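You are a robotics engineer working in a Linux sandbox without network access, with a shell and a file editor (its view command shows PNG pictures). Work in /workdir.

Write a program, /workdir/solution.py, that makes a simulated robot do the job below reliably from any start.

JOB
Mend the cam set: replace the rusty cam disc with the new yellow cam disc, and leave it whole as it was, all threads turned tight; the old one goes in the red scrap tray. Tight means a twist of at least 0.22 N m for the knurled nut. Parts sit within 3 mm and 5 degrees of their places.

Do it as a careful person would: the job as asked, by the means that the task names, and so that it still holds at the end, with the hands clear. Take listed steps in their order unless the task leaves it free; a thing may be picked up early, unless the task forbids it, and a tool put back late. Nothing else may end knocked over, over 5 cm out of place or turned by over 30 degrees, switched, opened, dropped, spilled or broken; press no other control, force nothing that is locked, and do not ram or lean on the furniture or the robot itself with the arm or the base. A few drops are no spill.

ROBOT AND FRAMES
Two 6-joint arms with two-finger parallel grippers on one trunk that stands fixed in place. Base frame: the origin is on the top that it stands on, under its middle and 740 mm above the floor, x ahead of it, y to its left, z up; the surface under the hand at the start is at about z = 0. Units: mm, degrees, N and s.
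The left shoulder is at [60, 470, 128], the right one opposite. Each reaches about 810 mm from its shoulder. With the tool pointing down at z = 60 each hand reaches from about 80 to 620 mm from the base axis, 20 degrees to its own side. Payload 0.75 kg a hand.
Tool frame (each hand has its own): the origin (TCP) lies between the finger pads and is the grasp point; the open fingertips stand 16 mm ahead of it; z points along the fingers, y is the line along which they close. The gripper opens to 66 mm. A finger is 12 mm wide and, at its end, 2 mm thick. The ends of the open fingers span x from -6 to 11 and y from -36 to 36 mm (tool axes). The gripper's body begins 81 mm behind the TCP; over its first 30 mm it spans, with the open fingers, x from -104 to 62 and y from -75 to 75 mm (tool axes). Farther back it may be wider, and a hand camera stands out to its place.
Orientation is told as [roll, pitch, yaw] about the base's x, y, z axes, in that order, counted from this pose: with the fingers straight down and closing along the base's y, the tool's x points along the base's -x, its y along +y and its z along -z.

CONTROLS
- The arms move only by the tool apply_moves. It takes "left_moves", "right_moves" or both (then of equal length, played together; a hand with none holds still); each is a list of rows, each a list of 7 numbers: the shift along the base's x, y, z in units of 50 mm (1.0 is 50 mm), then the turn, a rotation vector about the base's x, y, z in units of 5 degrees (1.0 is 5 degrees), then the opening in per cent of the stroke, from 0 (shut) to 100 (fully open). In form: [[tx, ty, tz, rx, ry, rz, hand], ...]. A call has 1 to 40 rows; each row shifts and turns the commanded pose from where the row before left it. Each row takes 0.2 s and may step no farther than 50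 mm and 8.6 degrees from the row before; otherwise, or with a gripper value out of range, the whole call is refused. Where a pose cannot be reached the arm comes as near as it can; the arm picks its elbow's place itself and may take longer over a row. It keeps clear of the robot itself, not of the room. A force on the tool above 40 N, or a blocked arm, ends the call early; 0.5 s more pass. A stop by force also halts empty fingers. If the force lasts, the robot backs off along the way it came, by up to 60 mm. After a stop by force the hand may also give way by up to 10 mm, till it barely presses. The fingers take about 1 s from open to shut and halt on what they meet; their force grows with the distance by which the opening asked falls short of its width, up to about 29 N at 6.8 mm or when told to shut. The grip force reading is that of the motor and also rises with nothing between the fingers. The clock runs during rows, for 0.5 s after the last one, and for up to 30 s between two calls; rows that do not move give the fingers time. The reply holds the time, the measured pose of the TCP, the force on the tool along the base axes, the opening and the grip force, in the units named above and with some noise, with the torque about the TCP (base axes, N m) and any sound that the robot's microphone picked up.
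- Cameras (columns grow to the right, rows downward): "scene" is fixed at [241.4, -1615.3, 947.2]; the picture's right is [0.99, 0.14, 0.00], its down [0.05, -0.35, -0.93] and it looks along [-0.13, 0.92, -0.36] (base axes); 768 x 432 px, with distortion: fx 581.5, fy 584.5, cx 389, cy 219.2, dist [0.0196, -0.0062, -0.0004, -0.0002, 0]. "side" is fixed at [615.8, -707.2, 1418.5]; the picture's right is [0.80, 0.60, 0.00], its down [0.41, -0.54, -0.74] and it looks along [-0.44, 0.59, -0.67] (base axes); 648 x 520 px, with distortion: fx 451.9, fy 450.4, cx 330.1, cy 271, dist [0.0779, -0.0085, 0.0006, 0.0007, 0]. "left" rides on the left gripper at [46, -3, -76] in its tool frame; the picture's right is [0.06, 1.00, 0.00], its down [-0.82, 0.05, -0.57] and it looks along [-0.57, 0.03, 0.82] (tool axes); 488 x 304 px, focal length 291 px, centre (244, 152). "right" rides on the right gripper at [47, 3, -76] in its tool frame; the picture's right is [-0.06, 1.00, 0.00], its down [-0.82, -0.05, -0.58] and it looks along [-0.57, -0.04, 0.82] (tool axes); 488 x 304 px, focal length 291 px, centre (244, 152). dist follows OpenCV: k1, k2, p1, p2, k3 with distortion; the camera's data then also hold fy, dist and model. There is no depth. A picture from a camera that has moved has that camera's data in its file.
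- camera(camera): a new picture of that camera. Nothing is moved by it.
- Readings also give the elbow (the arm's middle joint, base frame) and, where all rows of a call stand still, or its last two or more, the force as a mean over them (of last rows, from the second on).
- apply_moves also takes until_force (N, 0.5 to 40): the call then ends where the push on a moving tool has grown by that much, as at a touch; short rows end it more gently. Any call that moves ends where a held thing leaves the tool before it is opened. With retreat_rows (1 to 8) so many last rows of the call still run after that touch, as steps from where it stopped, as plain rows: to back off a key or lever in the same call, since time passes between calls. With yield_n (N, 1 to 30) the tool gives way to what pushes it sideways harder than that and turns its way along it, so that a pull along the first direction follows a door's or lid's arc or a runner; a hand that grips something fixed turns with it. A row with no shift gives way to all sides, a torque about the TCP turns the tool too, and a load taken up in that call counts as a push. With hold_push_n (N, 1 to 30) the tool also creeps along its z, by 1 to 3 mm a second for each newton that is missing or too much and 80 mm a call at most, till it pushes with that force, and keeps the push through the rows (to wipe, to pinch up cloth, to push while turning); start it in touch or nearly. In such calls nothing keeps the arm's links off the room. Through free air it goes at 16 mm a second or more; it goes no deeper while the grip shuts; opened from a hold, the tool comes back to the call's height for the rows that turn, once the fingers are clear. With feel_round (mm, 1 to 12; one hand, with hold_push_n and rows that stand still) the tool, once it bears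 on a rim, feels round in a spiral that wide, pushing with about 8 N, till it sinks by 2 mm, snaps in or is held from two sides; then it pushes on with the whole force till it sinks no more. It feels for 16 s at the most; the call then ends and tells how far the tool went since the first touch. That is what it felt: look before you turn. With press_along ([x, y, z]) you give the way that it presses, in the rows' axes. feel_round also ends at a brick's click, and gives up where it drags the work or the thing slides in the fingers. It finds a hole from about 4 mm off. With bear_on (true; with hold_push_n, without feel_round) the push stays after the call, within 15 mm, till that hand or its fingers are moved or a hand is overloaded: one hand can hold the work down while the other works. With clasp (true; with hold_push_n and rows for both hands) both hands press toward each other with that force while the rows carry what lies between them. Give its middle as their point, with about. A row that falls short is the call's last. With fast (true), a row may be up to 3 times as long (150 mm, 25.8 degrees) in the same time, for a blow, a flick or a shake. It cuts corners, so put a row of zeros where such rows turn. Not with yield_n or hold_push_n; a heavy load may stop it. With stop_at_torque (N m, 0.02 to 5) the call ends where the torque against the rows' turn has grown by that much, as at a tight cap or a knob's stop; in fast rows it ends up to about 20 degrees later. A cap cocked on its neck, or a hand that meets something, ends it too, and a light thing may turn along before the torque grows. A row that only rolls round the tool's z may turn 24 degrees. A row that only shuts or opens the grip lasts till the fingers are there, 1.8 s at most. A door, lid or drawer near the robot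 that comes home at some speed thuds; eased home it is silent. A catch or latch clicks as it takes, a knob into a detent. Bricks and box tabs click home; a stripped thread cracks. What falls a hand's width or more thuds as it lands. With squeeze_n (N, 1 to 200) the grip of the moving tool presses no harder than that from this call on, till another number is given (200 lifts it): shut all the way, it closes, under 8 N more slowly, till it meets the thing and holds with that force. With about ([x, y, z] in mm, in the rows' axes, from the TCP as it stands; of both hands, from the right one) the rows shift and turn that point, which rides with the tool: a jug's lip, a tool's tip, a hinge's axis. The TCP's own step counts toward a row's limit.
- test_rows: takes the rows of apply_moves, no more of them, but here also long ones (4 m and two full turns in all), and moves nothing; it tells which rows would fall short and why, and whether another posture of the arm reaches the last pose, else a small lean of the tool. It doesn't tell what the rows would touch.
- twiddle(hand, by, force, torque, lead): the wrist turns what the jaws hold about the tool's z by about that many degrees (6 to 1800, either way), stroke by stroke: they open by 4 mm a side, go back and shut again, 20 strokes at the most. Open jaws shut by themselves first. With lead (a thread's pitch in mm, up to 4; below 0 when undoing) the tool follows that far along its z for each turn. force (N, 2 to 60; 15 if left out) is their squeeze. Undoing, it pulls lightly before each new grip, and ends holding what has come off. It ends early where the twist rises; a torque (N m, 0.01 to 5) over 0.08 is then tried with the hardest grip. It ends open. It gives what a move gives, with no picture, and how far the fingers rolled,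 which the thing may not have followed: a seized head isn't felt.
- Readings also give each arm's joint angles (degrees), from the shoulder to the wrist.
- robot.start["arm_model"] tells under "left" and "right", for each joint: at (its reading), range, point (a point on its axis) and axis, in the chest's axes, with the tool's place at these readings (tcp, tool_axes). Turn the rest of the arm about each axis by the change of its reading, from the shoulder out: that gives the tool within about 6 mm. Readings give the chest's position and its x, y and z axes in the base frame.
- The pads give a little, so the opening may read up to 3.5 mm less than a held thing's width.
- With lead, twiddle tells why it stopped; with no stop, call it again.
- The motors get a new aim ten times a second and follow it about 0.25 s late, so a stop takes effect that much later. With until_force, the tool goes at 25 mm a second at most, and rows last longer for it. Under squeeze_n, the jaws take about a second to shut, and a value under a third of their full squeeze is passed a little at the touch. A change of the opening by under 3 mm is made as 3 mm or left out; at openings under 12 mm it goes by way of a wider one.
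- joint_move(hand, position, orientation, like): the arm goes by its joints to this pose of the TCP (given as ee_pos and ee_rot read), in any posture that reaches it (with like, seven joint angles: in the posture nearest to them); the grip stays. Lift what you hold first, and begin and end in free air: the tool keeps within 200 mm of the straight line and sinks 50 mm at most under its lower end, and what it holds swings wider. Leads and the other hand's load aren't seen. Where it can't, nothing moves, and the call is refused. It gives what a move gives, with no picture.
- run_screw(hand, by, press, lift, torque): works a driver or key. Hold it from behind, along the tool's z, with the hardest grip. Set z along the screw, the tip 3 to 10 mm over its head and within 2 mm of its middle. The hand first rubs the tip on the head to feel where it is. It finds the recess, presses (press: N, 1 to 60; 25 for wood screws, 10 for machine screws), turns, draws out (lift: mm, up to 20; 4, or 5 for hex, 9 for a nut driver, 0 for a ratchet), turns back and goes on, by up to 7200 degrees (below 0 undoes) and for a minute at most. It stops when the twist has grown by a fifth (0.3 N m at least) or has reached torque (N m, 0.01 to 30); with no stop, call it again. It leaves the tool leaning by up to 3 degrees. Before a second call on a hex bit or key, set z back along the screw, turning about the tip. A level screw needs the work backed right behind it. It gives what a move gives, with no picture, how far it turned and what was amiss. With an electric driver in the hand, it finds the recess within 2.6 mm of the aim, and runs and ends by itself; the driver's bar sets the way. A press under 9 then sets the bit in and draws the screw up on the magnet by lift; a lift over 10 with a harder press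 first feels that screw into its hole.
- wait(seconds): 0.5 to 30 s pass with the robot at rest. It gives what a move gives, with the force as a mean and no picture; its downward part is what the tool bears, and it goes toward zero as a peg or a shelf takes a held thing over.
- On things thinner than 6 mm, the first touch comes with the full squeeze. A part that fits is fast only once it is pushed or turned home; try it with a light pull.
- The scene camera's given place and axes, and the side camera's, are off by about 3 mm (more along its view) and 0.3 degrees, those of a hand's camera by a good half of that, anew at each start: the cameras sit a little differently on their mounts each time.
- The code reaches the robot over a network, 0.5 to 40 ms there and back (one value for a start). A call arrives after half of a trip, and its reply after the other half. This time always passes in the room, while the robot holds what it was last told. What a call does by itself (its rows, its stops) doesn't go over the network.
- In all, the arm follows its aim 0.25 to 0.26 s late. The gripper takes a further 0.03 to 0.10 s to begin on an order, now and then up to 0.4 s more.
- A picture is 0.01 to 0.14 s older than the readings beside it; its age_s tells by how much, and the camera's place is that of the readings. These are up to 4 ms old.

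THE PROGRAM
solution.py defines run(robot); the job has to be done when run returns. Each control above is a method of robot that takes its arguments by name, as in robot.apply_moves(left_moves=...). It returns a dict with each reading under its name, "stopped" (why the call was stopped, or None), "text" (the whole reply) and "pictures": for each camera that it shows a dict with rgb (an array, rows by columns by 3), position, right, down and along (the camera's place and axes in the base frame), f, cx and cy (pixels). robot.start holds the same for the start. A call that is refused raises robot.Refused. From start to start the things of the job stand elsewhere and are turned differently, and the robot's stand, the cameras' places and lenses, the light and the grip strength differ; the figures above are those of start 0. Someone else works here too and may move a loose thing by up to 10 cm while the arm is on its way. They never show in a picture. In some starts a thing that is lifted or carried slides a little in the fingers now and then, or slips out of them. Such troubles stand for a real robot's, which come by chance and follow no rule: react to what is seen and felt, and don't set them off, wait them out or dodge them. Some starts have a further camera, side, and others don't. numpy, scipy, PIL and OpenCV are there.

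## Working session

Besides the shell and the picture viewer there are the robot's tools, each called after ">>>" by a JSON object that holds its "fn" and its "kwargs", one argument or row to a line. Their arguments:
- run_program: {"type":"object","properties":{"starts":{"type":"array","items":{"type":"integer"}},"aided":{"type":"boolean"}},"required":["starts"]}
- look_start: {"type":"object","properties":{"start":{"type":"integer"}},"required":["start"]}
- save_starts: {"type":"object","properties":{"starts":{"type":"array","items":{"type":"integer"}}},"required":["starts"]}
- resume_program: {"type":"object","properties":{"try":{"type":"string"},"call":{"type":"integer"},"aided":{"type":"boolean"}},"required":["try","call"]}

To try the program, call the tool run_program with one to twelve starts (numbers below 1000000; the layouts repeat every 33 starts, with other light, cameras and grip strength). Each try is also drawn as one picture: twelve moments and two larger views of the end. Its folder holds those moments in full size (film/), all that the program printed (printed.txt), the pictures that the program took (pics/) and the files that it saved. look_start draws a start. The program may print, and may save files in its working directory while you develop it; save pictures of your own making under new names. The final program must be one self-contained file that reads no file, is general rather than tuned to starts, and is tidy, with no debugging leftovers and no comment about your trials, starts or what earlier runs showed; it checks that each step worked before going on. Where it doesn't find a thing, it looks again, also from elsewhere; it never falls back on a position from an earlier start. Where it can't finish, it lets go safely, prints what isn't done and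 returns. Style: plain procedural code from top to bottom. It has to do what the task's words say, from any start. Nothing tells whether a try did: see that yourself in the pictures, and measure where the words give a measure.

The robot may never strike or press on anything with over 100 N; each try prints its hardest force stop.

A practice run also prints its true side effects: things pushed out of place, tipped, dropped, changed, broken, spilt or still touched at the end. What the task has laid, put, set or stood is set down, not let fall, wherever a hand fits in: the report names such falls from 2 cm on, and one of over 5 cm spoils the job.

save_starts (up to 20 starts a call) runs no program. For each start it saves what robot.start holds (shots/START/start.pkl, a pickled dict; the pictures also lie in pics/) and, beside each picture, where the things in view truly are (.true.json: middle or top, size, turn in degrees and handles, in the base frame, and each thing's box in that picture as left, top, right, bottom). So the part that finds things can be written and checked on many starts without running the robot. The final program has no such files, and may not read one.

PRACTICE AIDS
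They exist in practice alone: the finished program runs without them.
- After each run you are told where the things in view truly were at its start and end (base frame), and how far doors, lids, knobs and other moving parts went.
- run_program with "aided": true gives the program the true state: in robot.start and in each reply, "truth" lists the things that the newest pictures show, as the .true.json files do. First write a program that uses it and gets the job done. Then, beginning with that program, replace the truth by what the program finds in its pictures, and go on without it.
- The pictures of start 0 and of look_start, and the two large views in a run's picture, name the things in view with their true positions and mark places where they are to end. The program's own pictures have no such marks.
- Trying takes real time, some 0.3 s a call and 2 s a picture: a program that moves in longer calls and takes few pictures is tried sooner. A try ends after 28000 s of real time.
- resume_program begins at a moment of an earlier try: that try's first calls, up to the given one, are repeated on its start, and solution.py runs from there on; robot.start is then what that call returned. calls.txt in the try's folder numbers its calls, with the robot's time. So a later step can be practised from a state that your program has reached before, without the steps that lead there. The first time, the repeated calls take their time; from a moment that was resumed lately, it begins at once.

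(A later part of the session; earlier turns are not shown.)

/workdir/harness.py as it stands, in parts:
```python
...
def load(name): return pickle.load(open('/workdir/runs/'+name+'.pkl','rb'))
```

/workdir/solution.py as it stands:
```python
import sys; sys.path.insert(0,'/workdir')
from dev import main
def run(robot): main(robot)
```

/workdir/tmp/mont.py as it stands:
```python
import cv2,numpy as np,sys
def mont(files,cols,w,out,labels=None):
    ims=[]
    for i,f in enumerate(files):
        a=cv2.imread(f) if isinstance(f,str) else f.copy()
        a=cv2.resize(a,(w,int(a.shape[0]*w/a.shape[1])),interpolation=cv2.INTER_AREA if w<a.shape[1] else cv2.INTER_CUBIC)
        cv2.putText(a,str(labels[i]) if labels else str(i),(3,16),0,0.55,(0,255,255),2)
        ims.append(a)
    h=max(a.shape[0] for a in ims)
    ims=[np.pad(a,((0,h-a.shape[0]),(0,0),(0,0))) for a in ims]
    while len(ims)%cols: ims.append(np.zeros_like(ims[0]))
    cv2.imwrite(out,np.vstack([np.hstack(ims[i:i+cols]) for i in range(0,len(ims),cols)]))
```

```bash
cd /workdir && cat job.py dev.py harness.py tmp/sub.py tmp/tr.py tmp/v.py tmp/plan.py
```

```text
from handle import *

# ---------------------------------------------------------------- the steps of the job
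# Poses for the first look round: swing toward the middle, reach, further turn of the hand, lean.
LOOKOUTS = [(22, 270, 0, 8), (48, 250, 12, 0), (78, 210, 30, 6), (72, 340, -22, 12)]
NUT_TURNS, NUT_TWIST = 5.2, 0.22


def size_up(world, views):
    """Finds the leaflet, the tray and the new disc, and the cam set too while no arm has measured it."""
    if "key" not in world:
        world["stack"] = find_stack(views)[0]
    world["leaflet"] = find_leaflet(views, world["stack"])[0]
    place, yaw, _ = find_tray(views)
    world["tray"] = place + yaw * UP
    world["parts"][-1]["centre"] = find_yellow(views)[0] + 8 * UP


def stroke_range(world, arm):
    """The widest span of yaws through which the hand can turn the nut."""
    yaws = joints(arm["shoulder"], world["stack"], TOOL_DOWN)[0] + np.arange(-150, 151, 5)
    points = world["stack"] + np.array([119, 130])[:, None, None] * UP + np.zeros((len(yaws), 3))
    clear = np.all(clearance(world, arm, joints_for(arm, points, tool_axes(yaws)), ("stack",)) > 6, axis=0)
    ends = np.flatnonzero(np.diff(np.r_[0, clear, 0])).reshape(-1, 2) - [0, 1]
    return max(yaws[ends], key=np.ptp, default=np.zeros(2))


def look_round(robot, world, _):
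    """Finds the things on the table from above, and picks the arm that works on the cam set."""
    views = [dict(make_view(picture), trust=0.3 if name in ("left", "right") else 1.0) for name, picture in robot.start["pictures"].items()]
    size_up(world, views)
    for arm in sorted(world["arms"], key=lambda arm: -reach_of(arm, world["stack"])):
        rise(robot, arm, HIGH)
        make_way(robot, world, arm)
        inward = -np.sign(arm["shoulder"][1])
        for swing, reach, aside, lean in LOOKOUTS:
            point = arm["shoulder"] * [1, 1, 0] + turn(2, inward * swing) @ [reach, 0, HIGH]
            follow(robot, arm, [joints(arm["shoulder"], point, tool_axes(inward * (swing + aside), lean))])
            arm["views"].append(dict(look(robot, arm), trust=0.6))
            learn_from(arm, arm["views"][-1])
    world["views"] = [view for view in views if view["trust"] == 1] + [place_view(arm, view) for arm in world["arms"] for view in arm["views"]]
    size_up(world, world["views"])
    for part in world["parts"][:-1]:
        part["centre"] = world["stack"] + (part["seat"] + thickness(part)) * UP
    world["worker"] = max(world["arms"], key=lambda arm: min(np.ptp(stroke_range(world, arm)), 200) - reach_of(arm, world["stack"])
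                          - 0.3 * reach_of(arm, world["parts"][-1]["centre"]))


def measure_set(robot, world, _):
    """Measures the shaft's place and the way its flat faces, and maps the bare table."""
    arm = world["worker"]
    views = study(robot, world, arm, world["stack"] + 90 * UP)
    _, top, axes = match_shape(views, "nut", world["stack"] + 114 * UP, np.eye(3), 60, [0])
    top, _, seen = fit_part(views, "nut", top, axes, [3, 3, 1, 0.05, 0.05, 0.01])
    world["stack"] = top * [1, 1, 0]
    score, centre, axes = match_shape(views, "red", world["stack"] + 92 * UP, np.eye(3), 1, np.arange(0, 360, 4))
    covers = [(world["stack"] + z * UP, radius) for z, radius in ((114, 17), (107, 17), (100, 18.5))]
    axes = fit_part([dict(view, covers=covers) for view in views], "red", centre, axes, [0.3, 0.3, 0.3, 0.05, 0.05, 10])[1]
    if seen < 0.4 or abs(top[2] - 114) > 2.5 or score < 0.05:
        world["stack"] = find_stack(world["views"] + [dict(view, trust=1.0) for view in views])[0]
        raise RuntimeError("the pictures do not show it clearly")
    world["key"] = turn(2, yaw_of(axes))
    for part in world["parts"][:-1]:
        part["centre"], part["axes"] = seat_of(world, part)
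    size_up(world, world["views"])
    world["bare"] = map_bare_table([view for one in world["arms"] for view in one["views"]])


def seat_of(world, part):
    return world["stack"] + (part["seat"] + thickness(part)) * UP, world["key"]


def lift_clear(robot, arm, part):
    if part["on_shaft"]:
        rise(robot, arm, CLEAR + 18, 12.0)
        part["on_shaft"] = False


def tray_arm(world):
    return min(world["arms"], key=lambda arm: max(reach_of(arm, world["tray"]), 530) - 10 * (arm is world["worker"]))


def grip_on_shaft(robot, world, part):
    """Grips the uppermost part on the shaft. One that has slipped from the fingers may hang on the shaft's shoulder."""
    arm = world["worker"]
    make_way(robot, world, arm)
    part["centre"], part["axes"] = seat_of(world, part)
    hold = choose_hold(world, arm, part, [0])
    if hold is None:
        raise RuntimeError("the hand cannot get at it")
    point, axes = tool_for(hold, part["centre"], part["axes"])
    set_fingers(robot, arm, hold["width"] + 12, wait=False)
    go_to(robot, world, arm, point + (CLEAR - part["seat"]) * UP, axes)
    for bottom in [part["seat"]] if part["sure"] else [SHOULDER, part["seat"]]:
        part["centre"][2] = bottom + thickness(part)
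        part["sure"] = shut_on(robot, arm, hold)
        if part["sure"]:
            return
    part["on_shaft"] = bottom == part["seat"] and not part.get("slipped")
    raise RuntimeError("the fingers did not find it on the shaft")


def take_off(robot, world, part):
    if part["on_shaft"] and not part["held"]:
        grip_on_shaft(robot, world, part)
    if part["held"]:
        lift_clear(robot, world["worker"], part)
        park(robot, world, world["worker"], world["worker"])
    elif not part["sure"]:
        locate(robot, world, part)


def aim_at_shaft(robot, world, part, axes):
    """Brings the held part over the shaft and measures how it sits in the hand; if badly, lays it down for a new grip."""
    arm = world["worker"]
    centre = world["stack"] + (CLEAR + thickness(part)) * UP
    if not (travel(robot, world, arm, *tool_for(arm["hold"], centre, axes)) and check_hold(robot, arm)):
        arm["hold"]["passing"] = True
        raise RuntimeError("it sits badly in the hand")


def put_on(robot, world, part):
    """Slides a part down the shaft to its seat, lets go and looks that it lies true."""
    arm = world["worker"]
    centre, axes = seat_of(world, part)
    if part["on_shaft"] and not part["held"]:
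        grip_on_shaft(robot, world, part)
    fetch(robot, world, arm, part, (centre, axes))
    for twist in (0, 0, 4, -4):
        lift_clear(robot, arm, part)
        aim_at_shaft(robot, world, part, axes)
        point, tool = tool_for(arm["hold"], centre, turn(2, twist) @ axes)
        settle(robot, arm, point + (THREAD_TOP + 3 - part["seat"]) * UP, tool, 0.9)
        part["on_shaft"] = True
        settle(robot, arm, point + (SHOULDER + 4 - part["seat"]) * UP, tool, 0.9)
        if abs(feel_down(robot, arm, point, tool, 9)) < 2.5:
            break
    else:
        arm["hold"]["passing"] = True
        raise RuntimeError("it does not go down to its seat")
    let_go(robot, arm)
    part.update(centre=centre, axes=axes)
    rise(robot, arm, CLEAR + 18)
    if SHAPES[part["kind"]]["flat"]:
        covers = [(world["stack"] + z * UP, 10) for z in np.arange(centre[2] + 4, THREAD_TOP, 8)]
        view = dict(look_at(robot, world, arm, centre, 170) or look(robot, arm), covers=covers)
        _, found, seen = fit_part([view], part["kind"], centre, axes, [0.7, 0.7, 0.3, 0.05, 0.05, 10])
        if seen < 0.5 or abs(yaw_of(found @ axes.T)) > 3.5:
            raise RuntimeError("it does not lie true")


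def grip_nut(robot, world, nut, yaw):
    """Takes the nut where it stands on the thread, with the hand at that yaw."""
    arm = world["worker"]
    hold = {key: values[0] for key, values in holds_for("nut", [0]).items()}
    nut["axes"] = turn(2, yaw)
    point, axes = tool_for(hold, nut["centre"], nut["axes"])
    set_fingers(robot, arm, hold["width"] + 12, wait=False)
    if np.linalg.norm(tool_now(arm)[0] - point) < 8:
        turn_about_shaft(robot, world, hold, yaw_now(arm), yaw, point[2] - 2, 0, fast=True)
    else:
        make_way(robot, world, arm)
        go_to(robot, world, arm, point + 22 * UP, axes)
    settle(robot, arm, point, axes, 1.1)
    set_fingers(robot, arm, 0)
    if abs(arm["opening"] - hold["width"] + 1) > 2.5:
        raise RuntimeError("the fingers missed it")
    arm["hold"], nut["held"] = dict(hold, part=nut), True


def yaw_now(arm):
    """The hand's yaw, counted on through a full turn of the wrist."""
    about = arm["q"][0] - arm["q"][5]
    return about + wrap(yaw_of(tool_now(arm)[1] @ TOOL_DOWN) - about)


def turn_about_shaft(robot, world, hold, first, last, top, lead, **options):
    """Turns the hand from one yaw to another round the nut, whose top begins at that height and follows the lead."""
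    arm = world["worker"]
    yaws = np.linspace(first, last, int(abs(last - first) / (23 if options.get("fast") else 8)) + 2)[1:]
    centres = world["stack"] + np.outer(top + lead * (yaws - first) / 360, UP)
    return drive(robot, arm, joints_for(arm, *tool_for(hold, centres, turn(2, yaws))), free=not arm["hold"], **options)


def unscrew(robot, world, nut):
    arm = world["worker"]
    low, high = stroke_range(world, arm)
    while nut["on_shaft"]:
        if nut["held"]:
            let_go(robot, arm)
        if world["undone"] > 2 * NUT_TURNS or high - low < 30:
            raise RuntimeError("it does not come off")
        nut["centre"] = world["stack"] + (114 + PITCH * min(world["undone"], NUT_TURNS)) * UP
        grip_nut(robot, world, nut, low)
        turn_about_shaft(robot, world, arm["hold"], low, high, nut["centre"][2], PITCH, fast=True)
        world["undone"] += (high - low) / 360
        if world["undone"] > NUT_TURNS + 0.25:
            point, axes = tool_now(arm)
            drive(robot, arm, line_to(arm, point + 9 * UP, axes, 3.0), free=False)
            if tool_now(arm)[0][2] > point[2] + 5:
                break
            drive(robot, arm, line_to(arm, point, axes), free=False)
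    take_off(robot, world, nut)


def start_nut(robot, world, nut, yaw):
    """Sets the nut on the end of the thread."""
    arm = world["worker"]
    fetch(robot, world, arm, nut)
    arm["hold"]["axes"] = TOOL_DOWN
    aim_at_shaft(robot, world, nut, turn(2, yaw))
    nut["centre"] = world["stack"] + (114 + PITCH * NUT_TURNS) * UP
    point, axes = tool_for(arm["hold"], nut["centre"], turn(2, yaw))
    settle(robot, arm, point + 9 * UP, axes, 0.7)
    if abs(feel_down(robot, arm, point, axes, 5)) > 3:
        raise RuntimeError("it does not sit on the thread")
    nut["on_shaft"], world["undone"] = True, NUT_TURNS


def screw_on(robot, world, nut):
    """Runs the nut down until the twist rises, and looks that it is down on the collar."""
    arm = world["worker"]
    low, high = stroke_range(world, arm)
    if not nut["on_shaft"]:
        start_nut(robot, world, nut, high)
    drags, seated = [], False
    while not seated and world["undone"] > -2:
        nut["centre"] = world["stack"] + (114 + PITCH * max(world["undone"], 0)) * UP
        if not nut["held"]:
            grip_nut(robot, world, nut, high)
        far = world["undone"] > (high - low) / 360 + 0.3
        seated = turn_about_shaft(robot, world, arm["hold"], high, low, nut["centre"][2] - 1.5, PITCH, stop_at_torque=0.2, fast=bool(far))
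        drags += [] if seated else [arm["twist"]]
        world["undone"] -= (high - yaw_now(arm)) / 360
        let_go(robot, arm)
    world["drag"] = np.median(drags or [0.15])
    rise(robot, arm, CLEAR + 28)
    top = nut_height(look_at(robot, world, arm, seat_of(world, nut)[0], 135) or look(robot, arm), world)
    world["undone"] = max(top - 114, 0) / PITCH
    if top > 119.5:
        unscrew(robot, world, nut)
    if top > 116:
        raise RuntimeError("it is not down on the collar")


def nut_height(view, world):
    fits = [fit_part([view], "nut", world["stack"] + z * UP, np.eye(3), [0.3, 0.3, 3, 0.05, 0.05, 0.01]) for z in (114, 118, 122)]
    return max(fits, key=lambda fit: fit[2])[0][2]


def tighten(robot, world, nut):
    """Turns the nut on in small steps until its twist, beyond the drag of free turning, is well over what is asked."""
    arm = world["worker"]
    low, high = stroke_range(world, arm)
    nut["centre"], most = seat_of(world, nut)[0], 0
    grip_nut(robot, world, nut, high)
    for yaw in np.arange(high, max(low, high - 120), -3):
        turn_about_shaft(robot, world, arm["hold"], yaw, yaw - 3, 114, 0)
        most = max(most, arm["twist"] - world["drag"])
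        if most > 1.6 * NUT_TWIST:
            break
    let_go(robot, arm)
    rise(robot, arm, CLEAR + 28)
    if most < 1.15 * NUT_TWIST:
        raise RuntimeError("it is not tight yet")


def look_at_tray(robot, world, arm):
    """Measures the tray anew and gives the picture."""
    for distance in (280, 380):
        view = look_at(robot, world, arm, world["tray"] * [1, 1, 0], distance)
        views = [dict(view, trust=1.0)] if view else []
        place, yaw, score = find_tray(views) if views else (None, 0, 0)
        if score > 0.5:
            moved, world["tray"] = np.linalg.norm((place - world["tray"])[:2]), place + yaw * UP
            if moved < 40:
                return view
        else:
            place, yaw, _ = find_tray(views + [dict(make_view(robot.camera(camera="scene")["pictures"]["scene"]), trust=1.0)])
            world["tray"] = place + yaw * UP
    raise RuntimeError("the tray is not where it was")


def scrap(robot, world, part):
    """Sets the old disc down in the middle of the tray and looks that it lies there."""
    arm = tray_arm(world)
    if not arm["tuned"]:
        study(robot, world, arm, part["centre"])
    if not part["held"]:
        look_at_tray(robot, world, arm)
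    fetch(robot, world, arm, part)
    hold, middle = arm["hold"], world["tray"] * [1, 1, 0] + (TRAY_FLOOR + thickness(part)) * UP
    tools = tool_axes(world["tray"][2] + np.arange(0, 360, 15))
    points = middle - tools @ hold["centre"]
    q = joints_for(arm, points, tools)
    room = np.minimum(clearance(world, arm, q, ("table", "tray")), clearance(world, arm, joints_for(arm, points + 50 * UP, tools)))
    k = np.argmin(rows_needed(arm, arm["q"], q) + 20 * np.abs(np.cos(np.radians(np.arange(0, 360, 15)))) + 1000 * (room < 2))
    if room[k] < 2:
        raise RuntimeError("the hand cannot get at the tray")
    go_to(robot, world, arm, points[k] + 50 * UP, tools[k])
    if not lower_onto(robot, arm, points[k], tools[k]):
        hold["passing"] = True
        raise RuntimeError("it does not reach the tray's floor")
    let_go(robot, arm)
    rise(robot, arm, 90)
    view = look_at_tray(robot, world, arm)
    score, centre, _ = match_shape([view], "rusty", middle, np.eye(3), 29, np.arange(0, 360, 15))
    if score < 0.3 or to_tray(centre, world["tray"]) > 0:
        part["sure"] = False
        raise RuntimeError("it is not to be seen in the tray")


def withdraw(robot, world, _):
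    for arm in world["arms"]:
        make_way(robot, world, arm)


def recover(robot, world):
    """After a mishap: notes a part that has left the fingers, and takes the hands up out of the way."""
    reply = robot.wait(seconds=1.0)
    for arm in world["arms"]:
        take_readings(arm, reply)
        part = arm["hold"] and arm["hold"]["part"]
        if part and arm["opening"] < arm["hold"]["width"] - 8:
            part.update(sure=False, slipped=True)
            let_go(robot, arm)
        elif part and part["on_shaft"] and part["kind"] == "nut":
            let_go(robot, arm)
        elif not part and arm["grip"] == 0:
            set_fingers(robot, arm, arm["opening"] + 14)
        point = tool_now(arm)[0]
        rise(robot, arm, CLEAR + 28 if np.linalg.norm((point - world["stack"])[:2]) < 60 else 70)
        if part and part["held"]:
            part["on_shaft"] = False


def persist(robot, world, step, part):
    """Does a step, and begins it anew after each mishap. Tells if it was done."""
    for _ in range(7):
        try:
            step(robot, world, part)
            return True
        except (RuntimeError, robot.Refused) as trouble:
            print(f"{part['name'] if part else 'cam set'}: {trouble}")
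        try:
            recover(robot, world)
        except (RuntimeError, robot.Refused) as trouble:
            print(f"while backing off: {trouble}")
    return False


def give_up(robot, world, _):
    """Sets down whatever is held and takes the hands away."""
    for arm in world["arms"]:
        if arm["hold"]:
            park(robot, world, arm, arm)
    withdraw(robot, world, None)


def make_world(start):
    parts = [{"name": name, "kind": kind, "seat": seat, "on_shaft": kind != "yellow", "sure": kind != "yellow", "held": False,
              "centre": np.zeros(3), "axes": np.eye(3)} for name, kind, seat in PILE + [("yellow cam disc", "yellow", PILE[-1][2])]]
    return {"arms": [make_arm(start, side) for side in ("left", "right")], "parts": parts, "undone": 0.0}


def list_steps(world):
    nut, *middle, rusty, yellow = world["parts"]
    return ([("find the things", look_round, None), ("measure the cam set", measure_set, None), ("unscrew the nut", unscrew, nut)]
            + [("take off the " + part["name"], take_off, part) for part in middle + [rusty]]
            + [("put on the " + part["name"], put_on, part) for part in [yellow] + middle[::-1]]
            + [("screw on the nut", screw_on, nut), ("tighten the nut", tighten, nut), ("put the rusty disc in the tray", scrap, rusty),
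               ("take the hands away", withdraw, None)])


def run(robot):
    world = make_world(robot.start)
    steps = list_steps(world)
    while steps and persist(robot, world, *steps[0][1:]):
        steps.pop(0)
    if steps:
        persist(robot, world, give_up, None)
        print("Not done: " + "; ".join(step[0] for step in steps) + ".")
    else:
        print("The cam set is mended and the rusty disc is in the tray.")
"""dev driver: logging, checkpoints per step, resume"""
import sys,time,pickle,traceback,copy; sys.path.insert(0,'/workdir')
from harness import *
import core,parts,room,motion,survey,handle,job
from job import *
MODS=(core,parts,room,motion,survey,handle,job); V=[]; S={}
def patch(name,make):
    f=next(getattr(m,name) for m in MODS if hasattr(m,name)); g=make(f)
    for m in MODS:
        if hasattr(m,name): setattr(m,name,g)
def log(name,fmt):
    def make(f):
        def g(*a,**k):
            r=f(*a,**k); t=fmt(r,*a,**k)
            if t: print('   ',name,t)
            return r
        return g
    patch(name,make)
def _look(r,robot,arm): V.append({k:v for k,v in r.items()}|{'side':arm['side'],'step':S.get('step'),'n':robot.n}); return ''
log('look',_look)
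log('learn_from',lambda r,arm,v:f"{arm['side']} {r} n={np.sum(arm['sight_shot']==len(arm['shots'])-1)} links={np.sum(np.bincount(arm['sight_mark'])[arm['sight_mark'][arm['sight_shot']==len(arm['shots'])-1]]>1) if arm['shots'] else 0} e={arm['errors'][:6]}")
log('spot_part',lambda r,v,kind,c,ax,reach,sw,*a,**k:f"#{len(V)-1} {kind} r{reach} "+('None' if r is None else f"d={r[0]-c} yaw={yaw_of(r[1]@ax.T):.1f} tilt={np.degrees(np.arccos(min(abs((r[1].T@ax)[2,2]),1))):.1f} q={r[2]:.2f}"+(' MIRROR' if np.linalg.det(r[1])<0 else '')))
log('feel_down',lambda r,robot,arm,p,ax,f:f"f={f} h={r:.1f} xy={tool_now(arm)[0][:2]-p[:2]}")
log('shut_on',lambda r,robot,arm,h:f"{r} w={h['width']:.1f} op={arm['opening'] if r else -1:.1f} d={tool_now(arm)[0]-tool_for(h,h['part']['centre'],h['part']['axes'])[0]}")
log('size_up',lambda r,w,v:f"S={w['stack'][:2]} L={w['leaflet']} T={w['tray']} Y={w['parts'][-1]['centre'][:2]}")
log('turn_about_shaft',lambda r,robot,w,h,a,b,top,lead,**k:(f"{a:.0f}->{b:.0f} now {yaw_now(w['worker']):.0f} stop={r} twist={w['worker']['twist']:.2f} op={w['worker']['opening']:.1f} undone={w['undone']:.2f} z={tool_now(w['worker'])[0][2]:.1f}" if w['worker']['hold'] else ''))
log('nut_height',lambda r,*a:f'#{len(V)-1} {r:.2f}')
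log('park',lambda r,robot,w,arm,t:f"{arm['side']} at {tool_now(arm)[0][:2]}")
log('find_tray',lambda r,v:f'{r[0][:2]} {r[1]} {r[2]:.2f}' if len(v)<3 else '')
log('match_shape',lambda r,v,kind,c,ax,reach,*a:f'#{len(V)-1} {kind} {r[0]:.2f} {r[1]} yaw {yaw_of(r[2]):.0f}' if reach>40 or len(v)>1 or (kind=='rusty' and len(a)==1) else '')
log('fit_part',lambda r,v,kind,*a:f'{kind} {r[0]} yaw {yaw_of(r[1]):.1f} q={r[2]:.2f}' if len(v)>1 or 'covers' in v[0] else '')
def slim(w):
    for v in w.get('views',[])+[v for a in w['arms'] for v in a['views']]: v.pop('smooth',None)
    return w
def main(robot,resume=None,upto=99):
    k0,n=0,0
    if resume:
        k0=resume[1]; world,n=load(f'{resume[0]}/step{k0}')
    robot=Spy(robot,n)
    if resume:
        for a in world['arms']: take_readings(a,robot.start)
    else: world=make_world(robot.start)
    steps=list_steps(world); ok=True; t0=time.time(); out=sys.stdout; sys.stdout=open('log.txt','w',buffering=1)
    try:
        for k in range(k0,min(len(steps),upto)):
            S['step']=k; w=slim(world)
            if k>2: w['views']=[]; [a.update(views=[]) for a in w['arms'] if a['tuned']]
            dump(f'step{k}',(w,robot.n)); print(f'== {k} {steps[k][0]} call {robot.n} t={robot.t}')
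            ok=persist(robot,world,*steps[k][1:])
            if not ok: persist(robot,world,give_up,None); break
    except Exception: traceback.print_exc(file=sys.stdout); ok=False
    dump('views',[{k:v for k,v in x.items() if k!='smooth'} for x in V]); dump('end',(slim(world),robot.n)); dump('trace',robot.trace)
    sys.stdout.close(); sys.stdout=out; print(''.join(l for l in open('log.txt') if not l.startswith(('   ','==')))[-900:],end='')
    print('== END ok',ok,'calls',robot.n,'t',robot.t,'pics',len(V),'real %.0f'%(time.time()-t0))
import sys, pickle, numpy as np
np.set_printoptions(precision=2,suppress=True,linewidth=200)
KEYS=('time','left_','right_','chest')
class Spy:
    """dev wrapper: counts calls, prints unusual reply text, keeps a trace"""
    def __init__(s,robot,n=0): s.robot=robot; s.start=robot.start; s.Refused=robot.Refused; s.n=n; s.last=robot.start; s.truth=robot.start.get('truth'); s.t=0; s.trace=[]
    def __getattr__(s,name):
        def f(**kw):
            s.n+=1; r=getattr(s.robot,name)(**kw)
            if name!='camera':
                s.last=r; s.t=r.get('time',s.t)
                fr=sys._getframe(1); who=[]
                while fr and len(who)<5:
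                    if fr.f_code.co_name not in('g','drive'): who.append(fr.f_code.co_name)
                    fr=fr.f_back
                s.trace.append((s.n,name,kw,{k:v for k,v in r.items() if k not in('pictures',)},who))
                x=[l for l in r['text'].split('\n') if not l.startswith(KEYS) and 'joints allow' not in l and 'as was asked' not in l and 'amount asked' not in l]
                if x: print(f'   [{s.n} t={s.t} {name}]',x,r['stopped'] if r['stopped'] and r['stopped'] not in r['text'] else '')
            if r.get('truth'): s.truth=r['truth']
            return r
        return f
def dump(name,obj): pickle.dump(obj,open(name+'.pkl','wb'))
def load(name): return pickle.load(open('/workdir/runs/'+name+'.pkl','rb'))
def sub(f,*pairs):
    s=open('/workdir/'+f).read()
    for a,b in pairs:
        assert s.count(a)==1,(f,a,s.count(a)); s=s.replace(a,b)
    open('/workdir/'+f,'w').write(s)
import sys; sys.path.insert(0,'/workdir')
from harness import *
np.set_printoptions(precision=1,suppress=True,linewidth=220)
run,a,b=sys.argv[1],int(sys.argv[2]),int(sys.argv[3]); prev={}
for n,name,kw,r,who in load(run+'/trace'):
    side='left' if 'left_moves' in kw else 'right' if 'right_moves' in kw else side
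    rows=np.array(kw.get(side+'_moves',[[0]*7]),float); p=np.array(r[side+'_ee_pos'])
    if a<=n<=b: print(n,'%.1f'%r['time'],who[0][:9],side[0],len(rows),'cmd',rows[:,:3].sum(0)*50,'rot',rows[:,3:6].sum(0)*5,'g%.0f'%rows[-1,6],'got',p-prev.get(side,p),'z',p[2],'rpy',np.array(r[side+'_ee_rot']),'F',np.array(r[side+'_contact_force']),'op',r[side+'_opening'],r[side+'_grip_force'],'S' if r['stopped'] else '', 'LIM' if 'joints allow' in r['text'] else '')
    prev={s:np.array(r[s+'_ee_pos']) for s in('left','right')}
import sys; sys.path.insert(0,'/workdir')
from sv import *
run=sys.argv[1]; V=load(run+'/views'); ims=[]
for k in sys.argv[2:]:
    im=bgr(V[int(k)]).copy(); cv2.putText(im,'#%s n%d'%(k,V[int(k)]['n']),(4,16),0,0.55,(0,255,255),1); ims.append(im)
while len(ims)%3 and len(ims)>3: ims.append(0*ims[0])
cv2.imwrite('tmp/o.png',np.vstack([np.hstack(ims[i:i+3]) for i in range(0,len(ims),3)]))
import sys,pickle,time; sys.path.insert(0,'/workdir'); sys.path.insert(0,'/workdir/tmp')
from job import *; from lay import layout
np.set_printoptions(precision=0,suppress=True,linewidth=220)
from top import top
IM=[]
LL=pickle.load(open('tmp/leaf.pkl','rb'))
def jump(w,arm,p,R,notes,tag):
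    q=joints_for(arm,p,R)
    t0=time.time()
    for k,(sp,m) in enumerate(((1,14),(50,14),(110,7),(0,0))):
        if k==3: notes.append('NOROUTE:'+tag); break
        r=plan_route(w,arm,q,sp,m)
        if r is not None: break
    if k==2 or time.time()-t0>3: notes.append('%s L%d %.0fs'%(tag,k,time.time()-t0))
    arm['q']=q
def home(w,arm):
    for o in w['arms']:
        if o is not arm: o['q']=joints_for(o,*o['home'])
def parkit(w,arm,taker,notes):
    part=arm['hold']['part']; P=parking_poses(w,arm,taker)
    if not P: notes.append('NOPARK:'+part['name']); part.update(held=False,centre=np.array([900,900,8.])); arm['hold']=None; return
    p,R=tool_for(arm['hold'],*P[0]); jump(w,arm,p+24*UP,R,notes,'park '+part['kind']); part.update(held=False,centre=P[0][0],axes=P[0][1]); arm['hold']=None; arm['q']=joints_for(arm,vantage(p,R),R)
def get(w,arm,part,seat,notes):
    for _ in range(3):
        direct=choose_hold(w,arm,part,[0],seat)
        ways=[] if direct else [(o,h) for o in w['arms'] for h in [choose_hold(w,o,part,[0,-12,-24,-36])] if h]
        if not direct and not ways: notes.append('NOHOLD:'+part['name']); return False
        t,h=(arm,direct) if direct else min(ways,key=lambda x:x[1]['cost']-40*(x[0] is arm))
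        p,R=tool_for(h,part['centre'],part['axes']); home(w,t); jump(w,t,vantage(p,R),R,notes,'pick '+part['kind']); t['hold']=h; part['held']=True
        if direct: return True
        notes.append('relay %s by %s lean %.0f'%(part['kind'],t['side'],np.degrees(np.arccos(-R[2,2])))); parkit(w,t,arm,notes)
    notes.append('LOOP'); return False
for s in (map(int,sys.argv[1:]) if sys.argv[1:] else range(33)):
    t0=time.time(); st=pickle.load(open(f'shots/{s}/start.pkl','rb')); T=layout(s); g=lambda n:np.r_[T[n].get('centre',T[n].get('top'))[:2],0.]
    w=make_world(st); w['stack']=g('knurled nut'); w['key']=turn(2,T['scrap']['yaw']); w['tray']=g('scrap')+T['scrap']['yaw']*UP; w['leaflet']=LL[s]
    Y=w['parts'][-1]; yy=T['yellow cam disc']['yaw']; Y.update(centre=g('yellow cam disc')+8*UP-turn(2,yy)@[6.5,0,0],axes=turn(2,yy),sure=True)
    for p in w['parts'][:-1]: p['centre'],p['axes']=seat_of(w,p)
    bare=np.zeros(AREA.shape[:2],bool)
    for c,pic in st['pictures'].items():
        v=make_view(pic); bare|=read_map(v,table_mask(v['rgb']),AREA)>0.5
    bare=cv2.morphologyEx(bare.astype(np.uint8),cv2.MORPH_CLOSE,np.ones((21,21),np.uint8)); w['bare']=5*cv2.distanceTransform(np.pad(bare,1),cv2.DIST_L2,5)[1:-1,1:-1]
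    for a in w['arms']: a['q']=joints_for(a,*a['home'])
    arm=w['worker']=max(w['arms'],key=lambda arm: min(np.ptp(stroke_range(w, arm)), 200) - reach_of(arm, w["stack"]) - 0.3 * reach_of(arm, Y["centre"]))
    notes=[]; rng=stroke_range(w,arm); rooms=[]
    for p in w['parts'][:-1]:
        h=choose_hold(w,arm,p,[0])
        if not h: notes.append('NOHOLD off:'+p['name']); break
        pt,R=tool_for(h,p['centre'],p['axes']); rooms.append(float(clearance(w,arm,joints_for(arm,pt,R),('stack',)))); jump(w,arm,pt+(CLEAR-p['seat'])*UP,R,notes,'off '+p['kind']); arm['hold']=h; p.update(held=True,on_shaft=False)
        parkit(w,arm,arm,notes)
    else:
        far=max(np.linalg.norm((p['centre']-w['stack'])[:2]) for p in w['parts'][:-1])
        for p in [Y]+w['parts'][-3::-1]:
            seat=seat_of(w,p)
            if not get(w,arm,p,seat,notes): break
            jump(w,arm,*tool_for(arm['hold'],seat[0]+(CLEAR-p['seat'])*UP,seat[1]),notes,'on '+p['kind']); arm['hold']=None; p.update(held=False,on_shaft=True,centre=seat[0])
        a=tray_arm(w); r0=dict(w['parts'][-2])
        if get(w,a,w['parts'][-2],None,notes):
            tools=tool_axes(w['tray'][2]+np.arange(0,360,15)); pts=w['tray']*[1,1,0]+12*UP-tools@a['hold']['centre']
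            room=np.minimum(clearance(w,a,joints_for(a,pts,tools),('table','tray')),clearance(w,a,joints_for(a,pts+50*UP,tools))); notes.append('tray %s %d'%(a['side'],np.sum(room>2)))
    IM.append(top(w,str(s),[r0])); print(s,arm['side'],'stroke',np.ptp(rng),'room %.0f'%min(rooms),'far %.0f'%far,notes,'%.0fs'%(time.time()-t0),flush=True)
IM=IM[:8]
while len(IM)%4: IM.append(0*IM[0])
cv2.imwrite('tmp/o.png',np.vstack([np.hstack(IM[i:i+4]) for i in range(0,len(IM),4)]))
```

```bash
cd /workdir && cat > build.py <<'EOF'
import re,sys
mods=['core','parts','room','motion','survey','handle','job']
head=open('head.txt').read()
body=[]
for m in mods:
    s=open(m+'.py').read()
    s=re.sub(r'^from (%s) import \*\n+'%'|'.join(mods),'',s,flags=re.M)
    body.append(s.rstrip('\n')+'\n')
open(sys.argv[1] if sys.argv[1:] else 'solution.py','w').write(head+'\n\n'.join(body))
EOF
cat > head.txt <<'EOF'
"""Replaces the rusty disc of the cam set with the yellow one and puts the old disc in the scrap tray."""
EOF
sed -i "s/KEYS=('time','left_','right_','chest')/KEYS=('time','left_','right_','chest','head')/" harness.py
python build.py tmp/sol.py && python -c "import sys; sys.path.insert(0,'tmp'); import sol; print('ok')" && wc tmp/sol.py; ls runs; grep -v 'head pan' runs/019_start12/log.txt | head -70
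```

```text
ok
 1418  9588 71830 tmp/sol.py
003_start0
004_start0
004_start3
004_start6
005_start0
005_start3
005_start6
006_start0
007_start0
008_start0
009_start0
010_start0
011_start0
012_start0
013_start0
013_start3
014_start0
015_start0
016_start0
016_start12
016_start27
017_start0
018_start0
019_start12
019_start14
019_start27
019_start8
== 0 find the things call 0 t=0
    size_up S=[345. -65.] L=[ 213.67 -232.67  135.66] T=[135. 110. 138.] Y=[450. -15.]
    learn_from left False n=16 links=0 e=[0. 0. 0. 0. 0. 0.]
    learn_from left True n=27 links=11 e=[-0.   -0.36 -0.27  0.33 -1.53 -1.44]
    learn_from left False n=24 links=0 e=[-0.   -0.36 -0.27  0.33 -1.53 -1.44]
    learn_from left True n=25 links=19 e=[ 0.    0.21  0.15  0.39 -2.14 -0.55]
    learn_from right False n=27 links=0 e=[0. 0. 0. 0. 0. 0.]
    learn_from right False n=10 links=0 e=[0. 0. 0. 0. 0. 0.]
    learn_from right False n=16 links=0 e=[0. 0. 0. 0. 0. 0.]
    learn_from right False n=16 links=0 e=[0. 0. 0. 0. 0. 0.]
    size_up S=[350. -55.] L=[ 224.61 -227.17  135.24] T=[150. 115. 138.] Y=[455.  -5.]
== 1 measure the cam set call 19 t=22.1
    learn_from right False n=34 links=0 e=[0. 0. 0. 0. 0. 0.]
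    learn_from right True n=34 links=12 e=[ 0.   -0.15  0.17  1.66  2.37  1.24]
    learn_from right True n=34 links=14 e=[-0.    0.1   0.51  1.77  2.85  2.01]
    learn_from right True n=42 links=24 e=[ 0.    0.67 -0.47  2.29  3.55  1.48]
    learn_from right True n=36 links=28 e=[-0.    0.33 -0.28  2.    3.13  1.66]
    match_shape #12 nut 0.75 [332. -61. 114.] yaw 0
    fit_part nut [332.97 -60.04 111.86] yaw 0.0 q=0.85
    match_shape #12 red 0.44 [332.97 -60.04  92.  ] yaw 140
    fit_part red [332.53 -60.19  91.51] yaw 137.3 q=0.86
    size_up S=[332.97 -60.04] L=[ 212.01 -231.64  135.36] T=[140. 110. 138.] Y=[445. -10.]
== 2 unscrew the nut call 29 t=39.2
    turn_about_shaft -94->206 now 205 stop=False twist=-0.11 op=33.0 undone=0.00 z=122.4
    turn_about_shaft -94->206 now 205 stop=False twist=-0.09 op=32.8 undone=0.83 z=121.3
    turn_about_shaft -94->206 now 205 stop=False twist=-0.07 op=32.8 undone=1.67 z=124.4
    turn_about_shaft -94->206 now 205 stop=False twist=-0.13 op=33.2 undone=2.50 z=125.0
    turn_about_shaft -94->206 now 204 stop=False twist=-0.09 op=32.8 undone=3.33 z=126.3
    turn_about_shaft -94->206 now 205 stop=False twist=-0.09 op=32.5 undone=4.17 z=127.8
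    turn_about_shaft -94->206 now 205 stop=False twist=-0.36 op=31.7 undone=5.00 z=130.7
    feel_down f=5 h=3.6 xy=[-0.06  1.11]
    feel_down f=9 h=3.3 xy=[2.43 3.78]
    spot_part #13 nut r14 d=[-5.39  6.45  0.  ] yaw=0.0 tilt=0.0 q=0.80
    park right at [ 403.31 -162.73]
== 3 take off the thrust collar call 79 t=125.6
    shut_on True w=38.8 op=36.3 d=[ 1.48 -0.68  1.35]
    feel_down f=5 h=1.9 xy=[1.5  2.01]
    spot_part #14 collar r14 d=[1.8  2.98 0.01] yaw=-0.0 tilt=0.0 q=0.90
    park right at [ 449.15 -221.72]
== 4 take off the red cam disc call 98 t=145.4
red cam disc: the hand is held back
    shut_on True w=49.7 op=48.3 d=[1.67 0.64 1.56]
    feel_down f=5 h=0.9 xy=[-2.05 -3.17]
    spot_part #15 red r14 d=[-1.52 -4.92 -0.02] yaw=-0.2 tilt=0.0 q=1.00
    park right at [236.04 -17.25]
== 5 take off the upper spacer call 118 t=171.1
    shut_on False w=32.4 op=-1.0 d=[-1.55 -0.23  0.81]
upper spacer: the fingers did not find it on the shaft
    shut_on False w=32.4 op=-1.0 d=[ 0.4  -0.13 -1.33]
    shut_on True w=32.4 op=30.4 d=[0.06 0.28 1.19]
    feel_down f=5 h=2.2 xy=[-0.46 -3.72]
    spot_part #16 spacer r14 d=[ 1.28 -4.66  0.01] yaw=-0.0 tilt=0.0 q=0.94
    park right at [ 462.61 -156.19]
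== 6 take off the green cam disc call 153 t=210.3
    shut_on True w=43.8 op=42.8 d=[ 0.51  0.73 -0.76]
    feel_down f=5 h=3.7 xy=[-1.7  -3.84]
    feel_down f=9 h=3.6 xy=[-2.53 -4.07]
    spot_part #17 green r14 d=[-0.27 -5.12  0.03] yaw=-3.8 tilt=0.0 q=0.86
    park right at [ 519.53 -324.  ]
== 7 take off the lower spacer call 172 t=232.2
    shut_on True w=32.4 op=30.4 d=[ 1.86 -0.95  1.02]
    feel_down f=5 h=2.8 xy=[1.14 0.19]
    feel_down f=9 h=3.1 xy=[6.28 0.92]
    spot_part #18 spacer r14 d=[5.89 1.26 0.  ] yaw=0.0 tilt=0.0 q=0.94
    park right at [ 501.13 -407.22]
== 8 take off the rusty cam disc call 190 t=254.7
rusty cam disc: the hand is held back
    shut_on True w=51.7 op=50.4 d=[-0.27  1.02 -0.17]
    feel_down f=5 h=-1.4 xy=[0.73 2.66]
    spot_part #19 rusty r14 d=[ 0.69  1.56 -0.01] yaw=-0.2 tilt=0.0 q=0.96
```

```bash
cd /workdir && python - <<'EOF'
import pickle
for s in range(33):
    st=pickle.load(open(f'shots/{s}/start.pkl','rb'))
    print(s,list(st['pictures']),[k for k in st if 'head' in k], [ (k,st['pictures'][k]['rgb'].shape[:2]) for k in st['pictures']] if s in (0,12,14) else '')
EOF
cat sv.py; cat tmp/lay.py
```

```text
0 ['scene', 'right', 'left', 'side'] [] [('scene', (432, 768)), ('right', (304, 488)), ('left', (304, 488)), ('side', (520, 648))]
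1 ['scene', 'right', 'left', 'side'] ['head pan, tilt'] 
2 ['scene', 'right', 'left', 'side'] [] 
3 ['scene', 'right', 'left', 'side'] [] 
4 ['scene', 'right', 'left', 'side'] [] 
5 ['scene', 'right', 'left', 'side'] [] 
6 ['scene', 'right', 'left', 'side'] [] 
7 ['scene', 'right', 'left', 'side'] [] 
8 ['scene', 'right', 'left', 'side'] [] 
9 ['scene', 'right', 'left', 'side'] ['head pan, tilt'] 
10 ['scene', 'right', 'left', 'side'] [] 
11 ['scene', 'right', 'left', 'side'] [] 
12 ['scene', 'right', 'left', 'side'] [] [('scene', (432, 768)), ('right', (304, 488)), ('left', (304, 488)), ('side', (520, 648))]
13 ['scene', 'right', 'left', 'side'] [] 
14 ['scene', 'right', 'left', 'side'] ['head pan, tilt'] [('scene', (432, 768)), ('right', (304, 488)), ('left', (304, 488)), ('side', (520, 648))]
15 ['scene', 'right', 'left', 'side'] [] 
16 ['scene', 'right', 'left', 'side'] [] 
17 ['scene', 'right', 'left', 'side'] [] 
18 ['scene', 'right', 'left', 'side'] [] 
19 ['scene', 'right', 'left', 'side'] [] 
20 ['scene', 'right', 'left', 'side'] [] 
21 ['scene', 'right', 'left', 'side'] [] 
22 ['scene', 'right', 'left', 'side'] [] 
23 ['scene', 'right', 'left', 'side'] [] 
24 ['scene', 'right', 'left', 'side'] [] 
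25 ['scene', 'right', 'left', 'side'] ['head pan, tilt'] 
26 ['scene', 'right', 'left', 'side'] [] 
27 ['scene', 'right', 'left', 'side'] [] 
28 ['scene', 'right', 'left', 'side'] [] 
29 ['scene', 'right', 'left', 'side'] [] 
30 ['scene', 'right', 'left', 'side'] [] 
31 ['scene', 'right', 'left', 'side'] [] 
32 ['scene', 'right', 'left', 'side'] [] 
import sys; sys.path.insert(0,'/workdir/tmp')
from mont import *; from harness import *; import core
def bgr(v): return np.ascontiguousarray(v['rgb'][...,::-1])
def crop(v,c,w,h):
    u,vv=np.round(core.project(v,c)).astype(int); a=np.pad(bgr(v),((300,300),(300,300),(0,0))); return a[300+vv-h//2:300+vv+h//2,300+u-w//2:300+u+w//2]
def rect(v,c,z,half=40,res=0.2,yaw=0):
    g=np.arange(-half,half,res)+res/2; X,Y=np.meshgrid(g,-g); P=np.stack([X,Y,0*X],-1)@core.turn(2,yaw).T+[c[0],c[1],z]
    uv=core.project(v,P).astype(np.float32); return cv2.remap(bgr(v),uv[...,0],uv[...,1],cv2.INTER_CUBIC)
import json,glob,numpy as np,pickle
def layout(s):
    T={}
    for f in sorted(glob.glob(f'/workdir/shots/{s}/pics/*.true.json')):
        for t in json.load(open(f))['things']: T.setdefault(t['name'],t)
    return T
if __name__=='__main__':
  for s in range(33):
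    T=layout(s); g=lambda n:np.array(T[n].get('centre',T[n].get('top'))[:2]) if n in T else np.array([np.nan]*2)
    S=g('knurled nut'); S=S if S[0]==S[0] else g('thrust collar'); yaw=[T[k]['yaw'] for k in T if k in('red cam disc','green cam disc','blue cam disc','scrap')]
    d=lambda p:' '.join('%4.0f'%np.hypot(*(p-[60,y])) for y in (470,-470))
    print('%2d S'%s,S,'yaw',yaw[:1],'|',d(S),'| tray',g('scrap'),d(g('scrap')),'| Y',g('yellow cam disc'),d(g('yellow cam disc')),'| L',g('leaflet'),T.get('leaflet',{}).get('yaw'))
```

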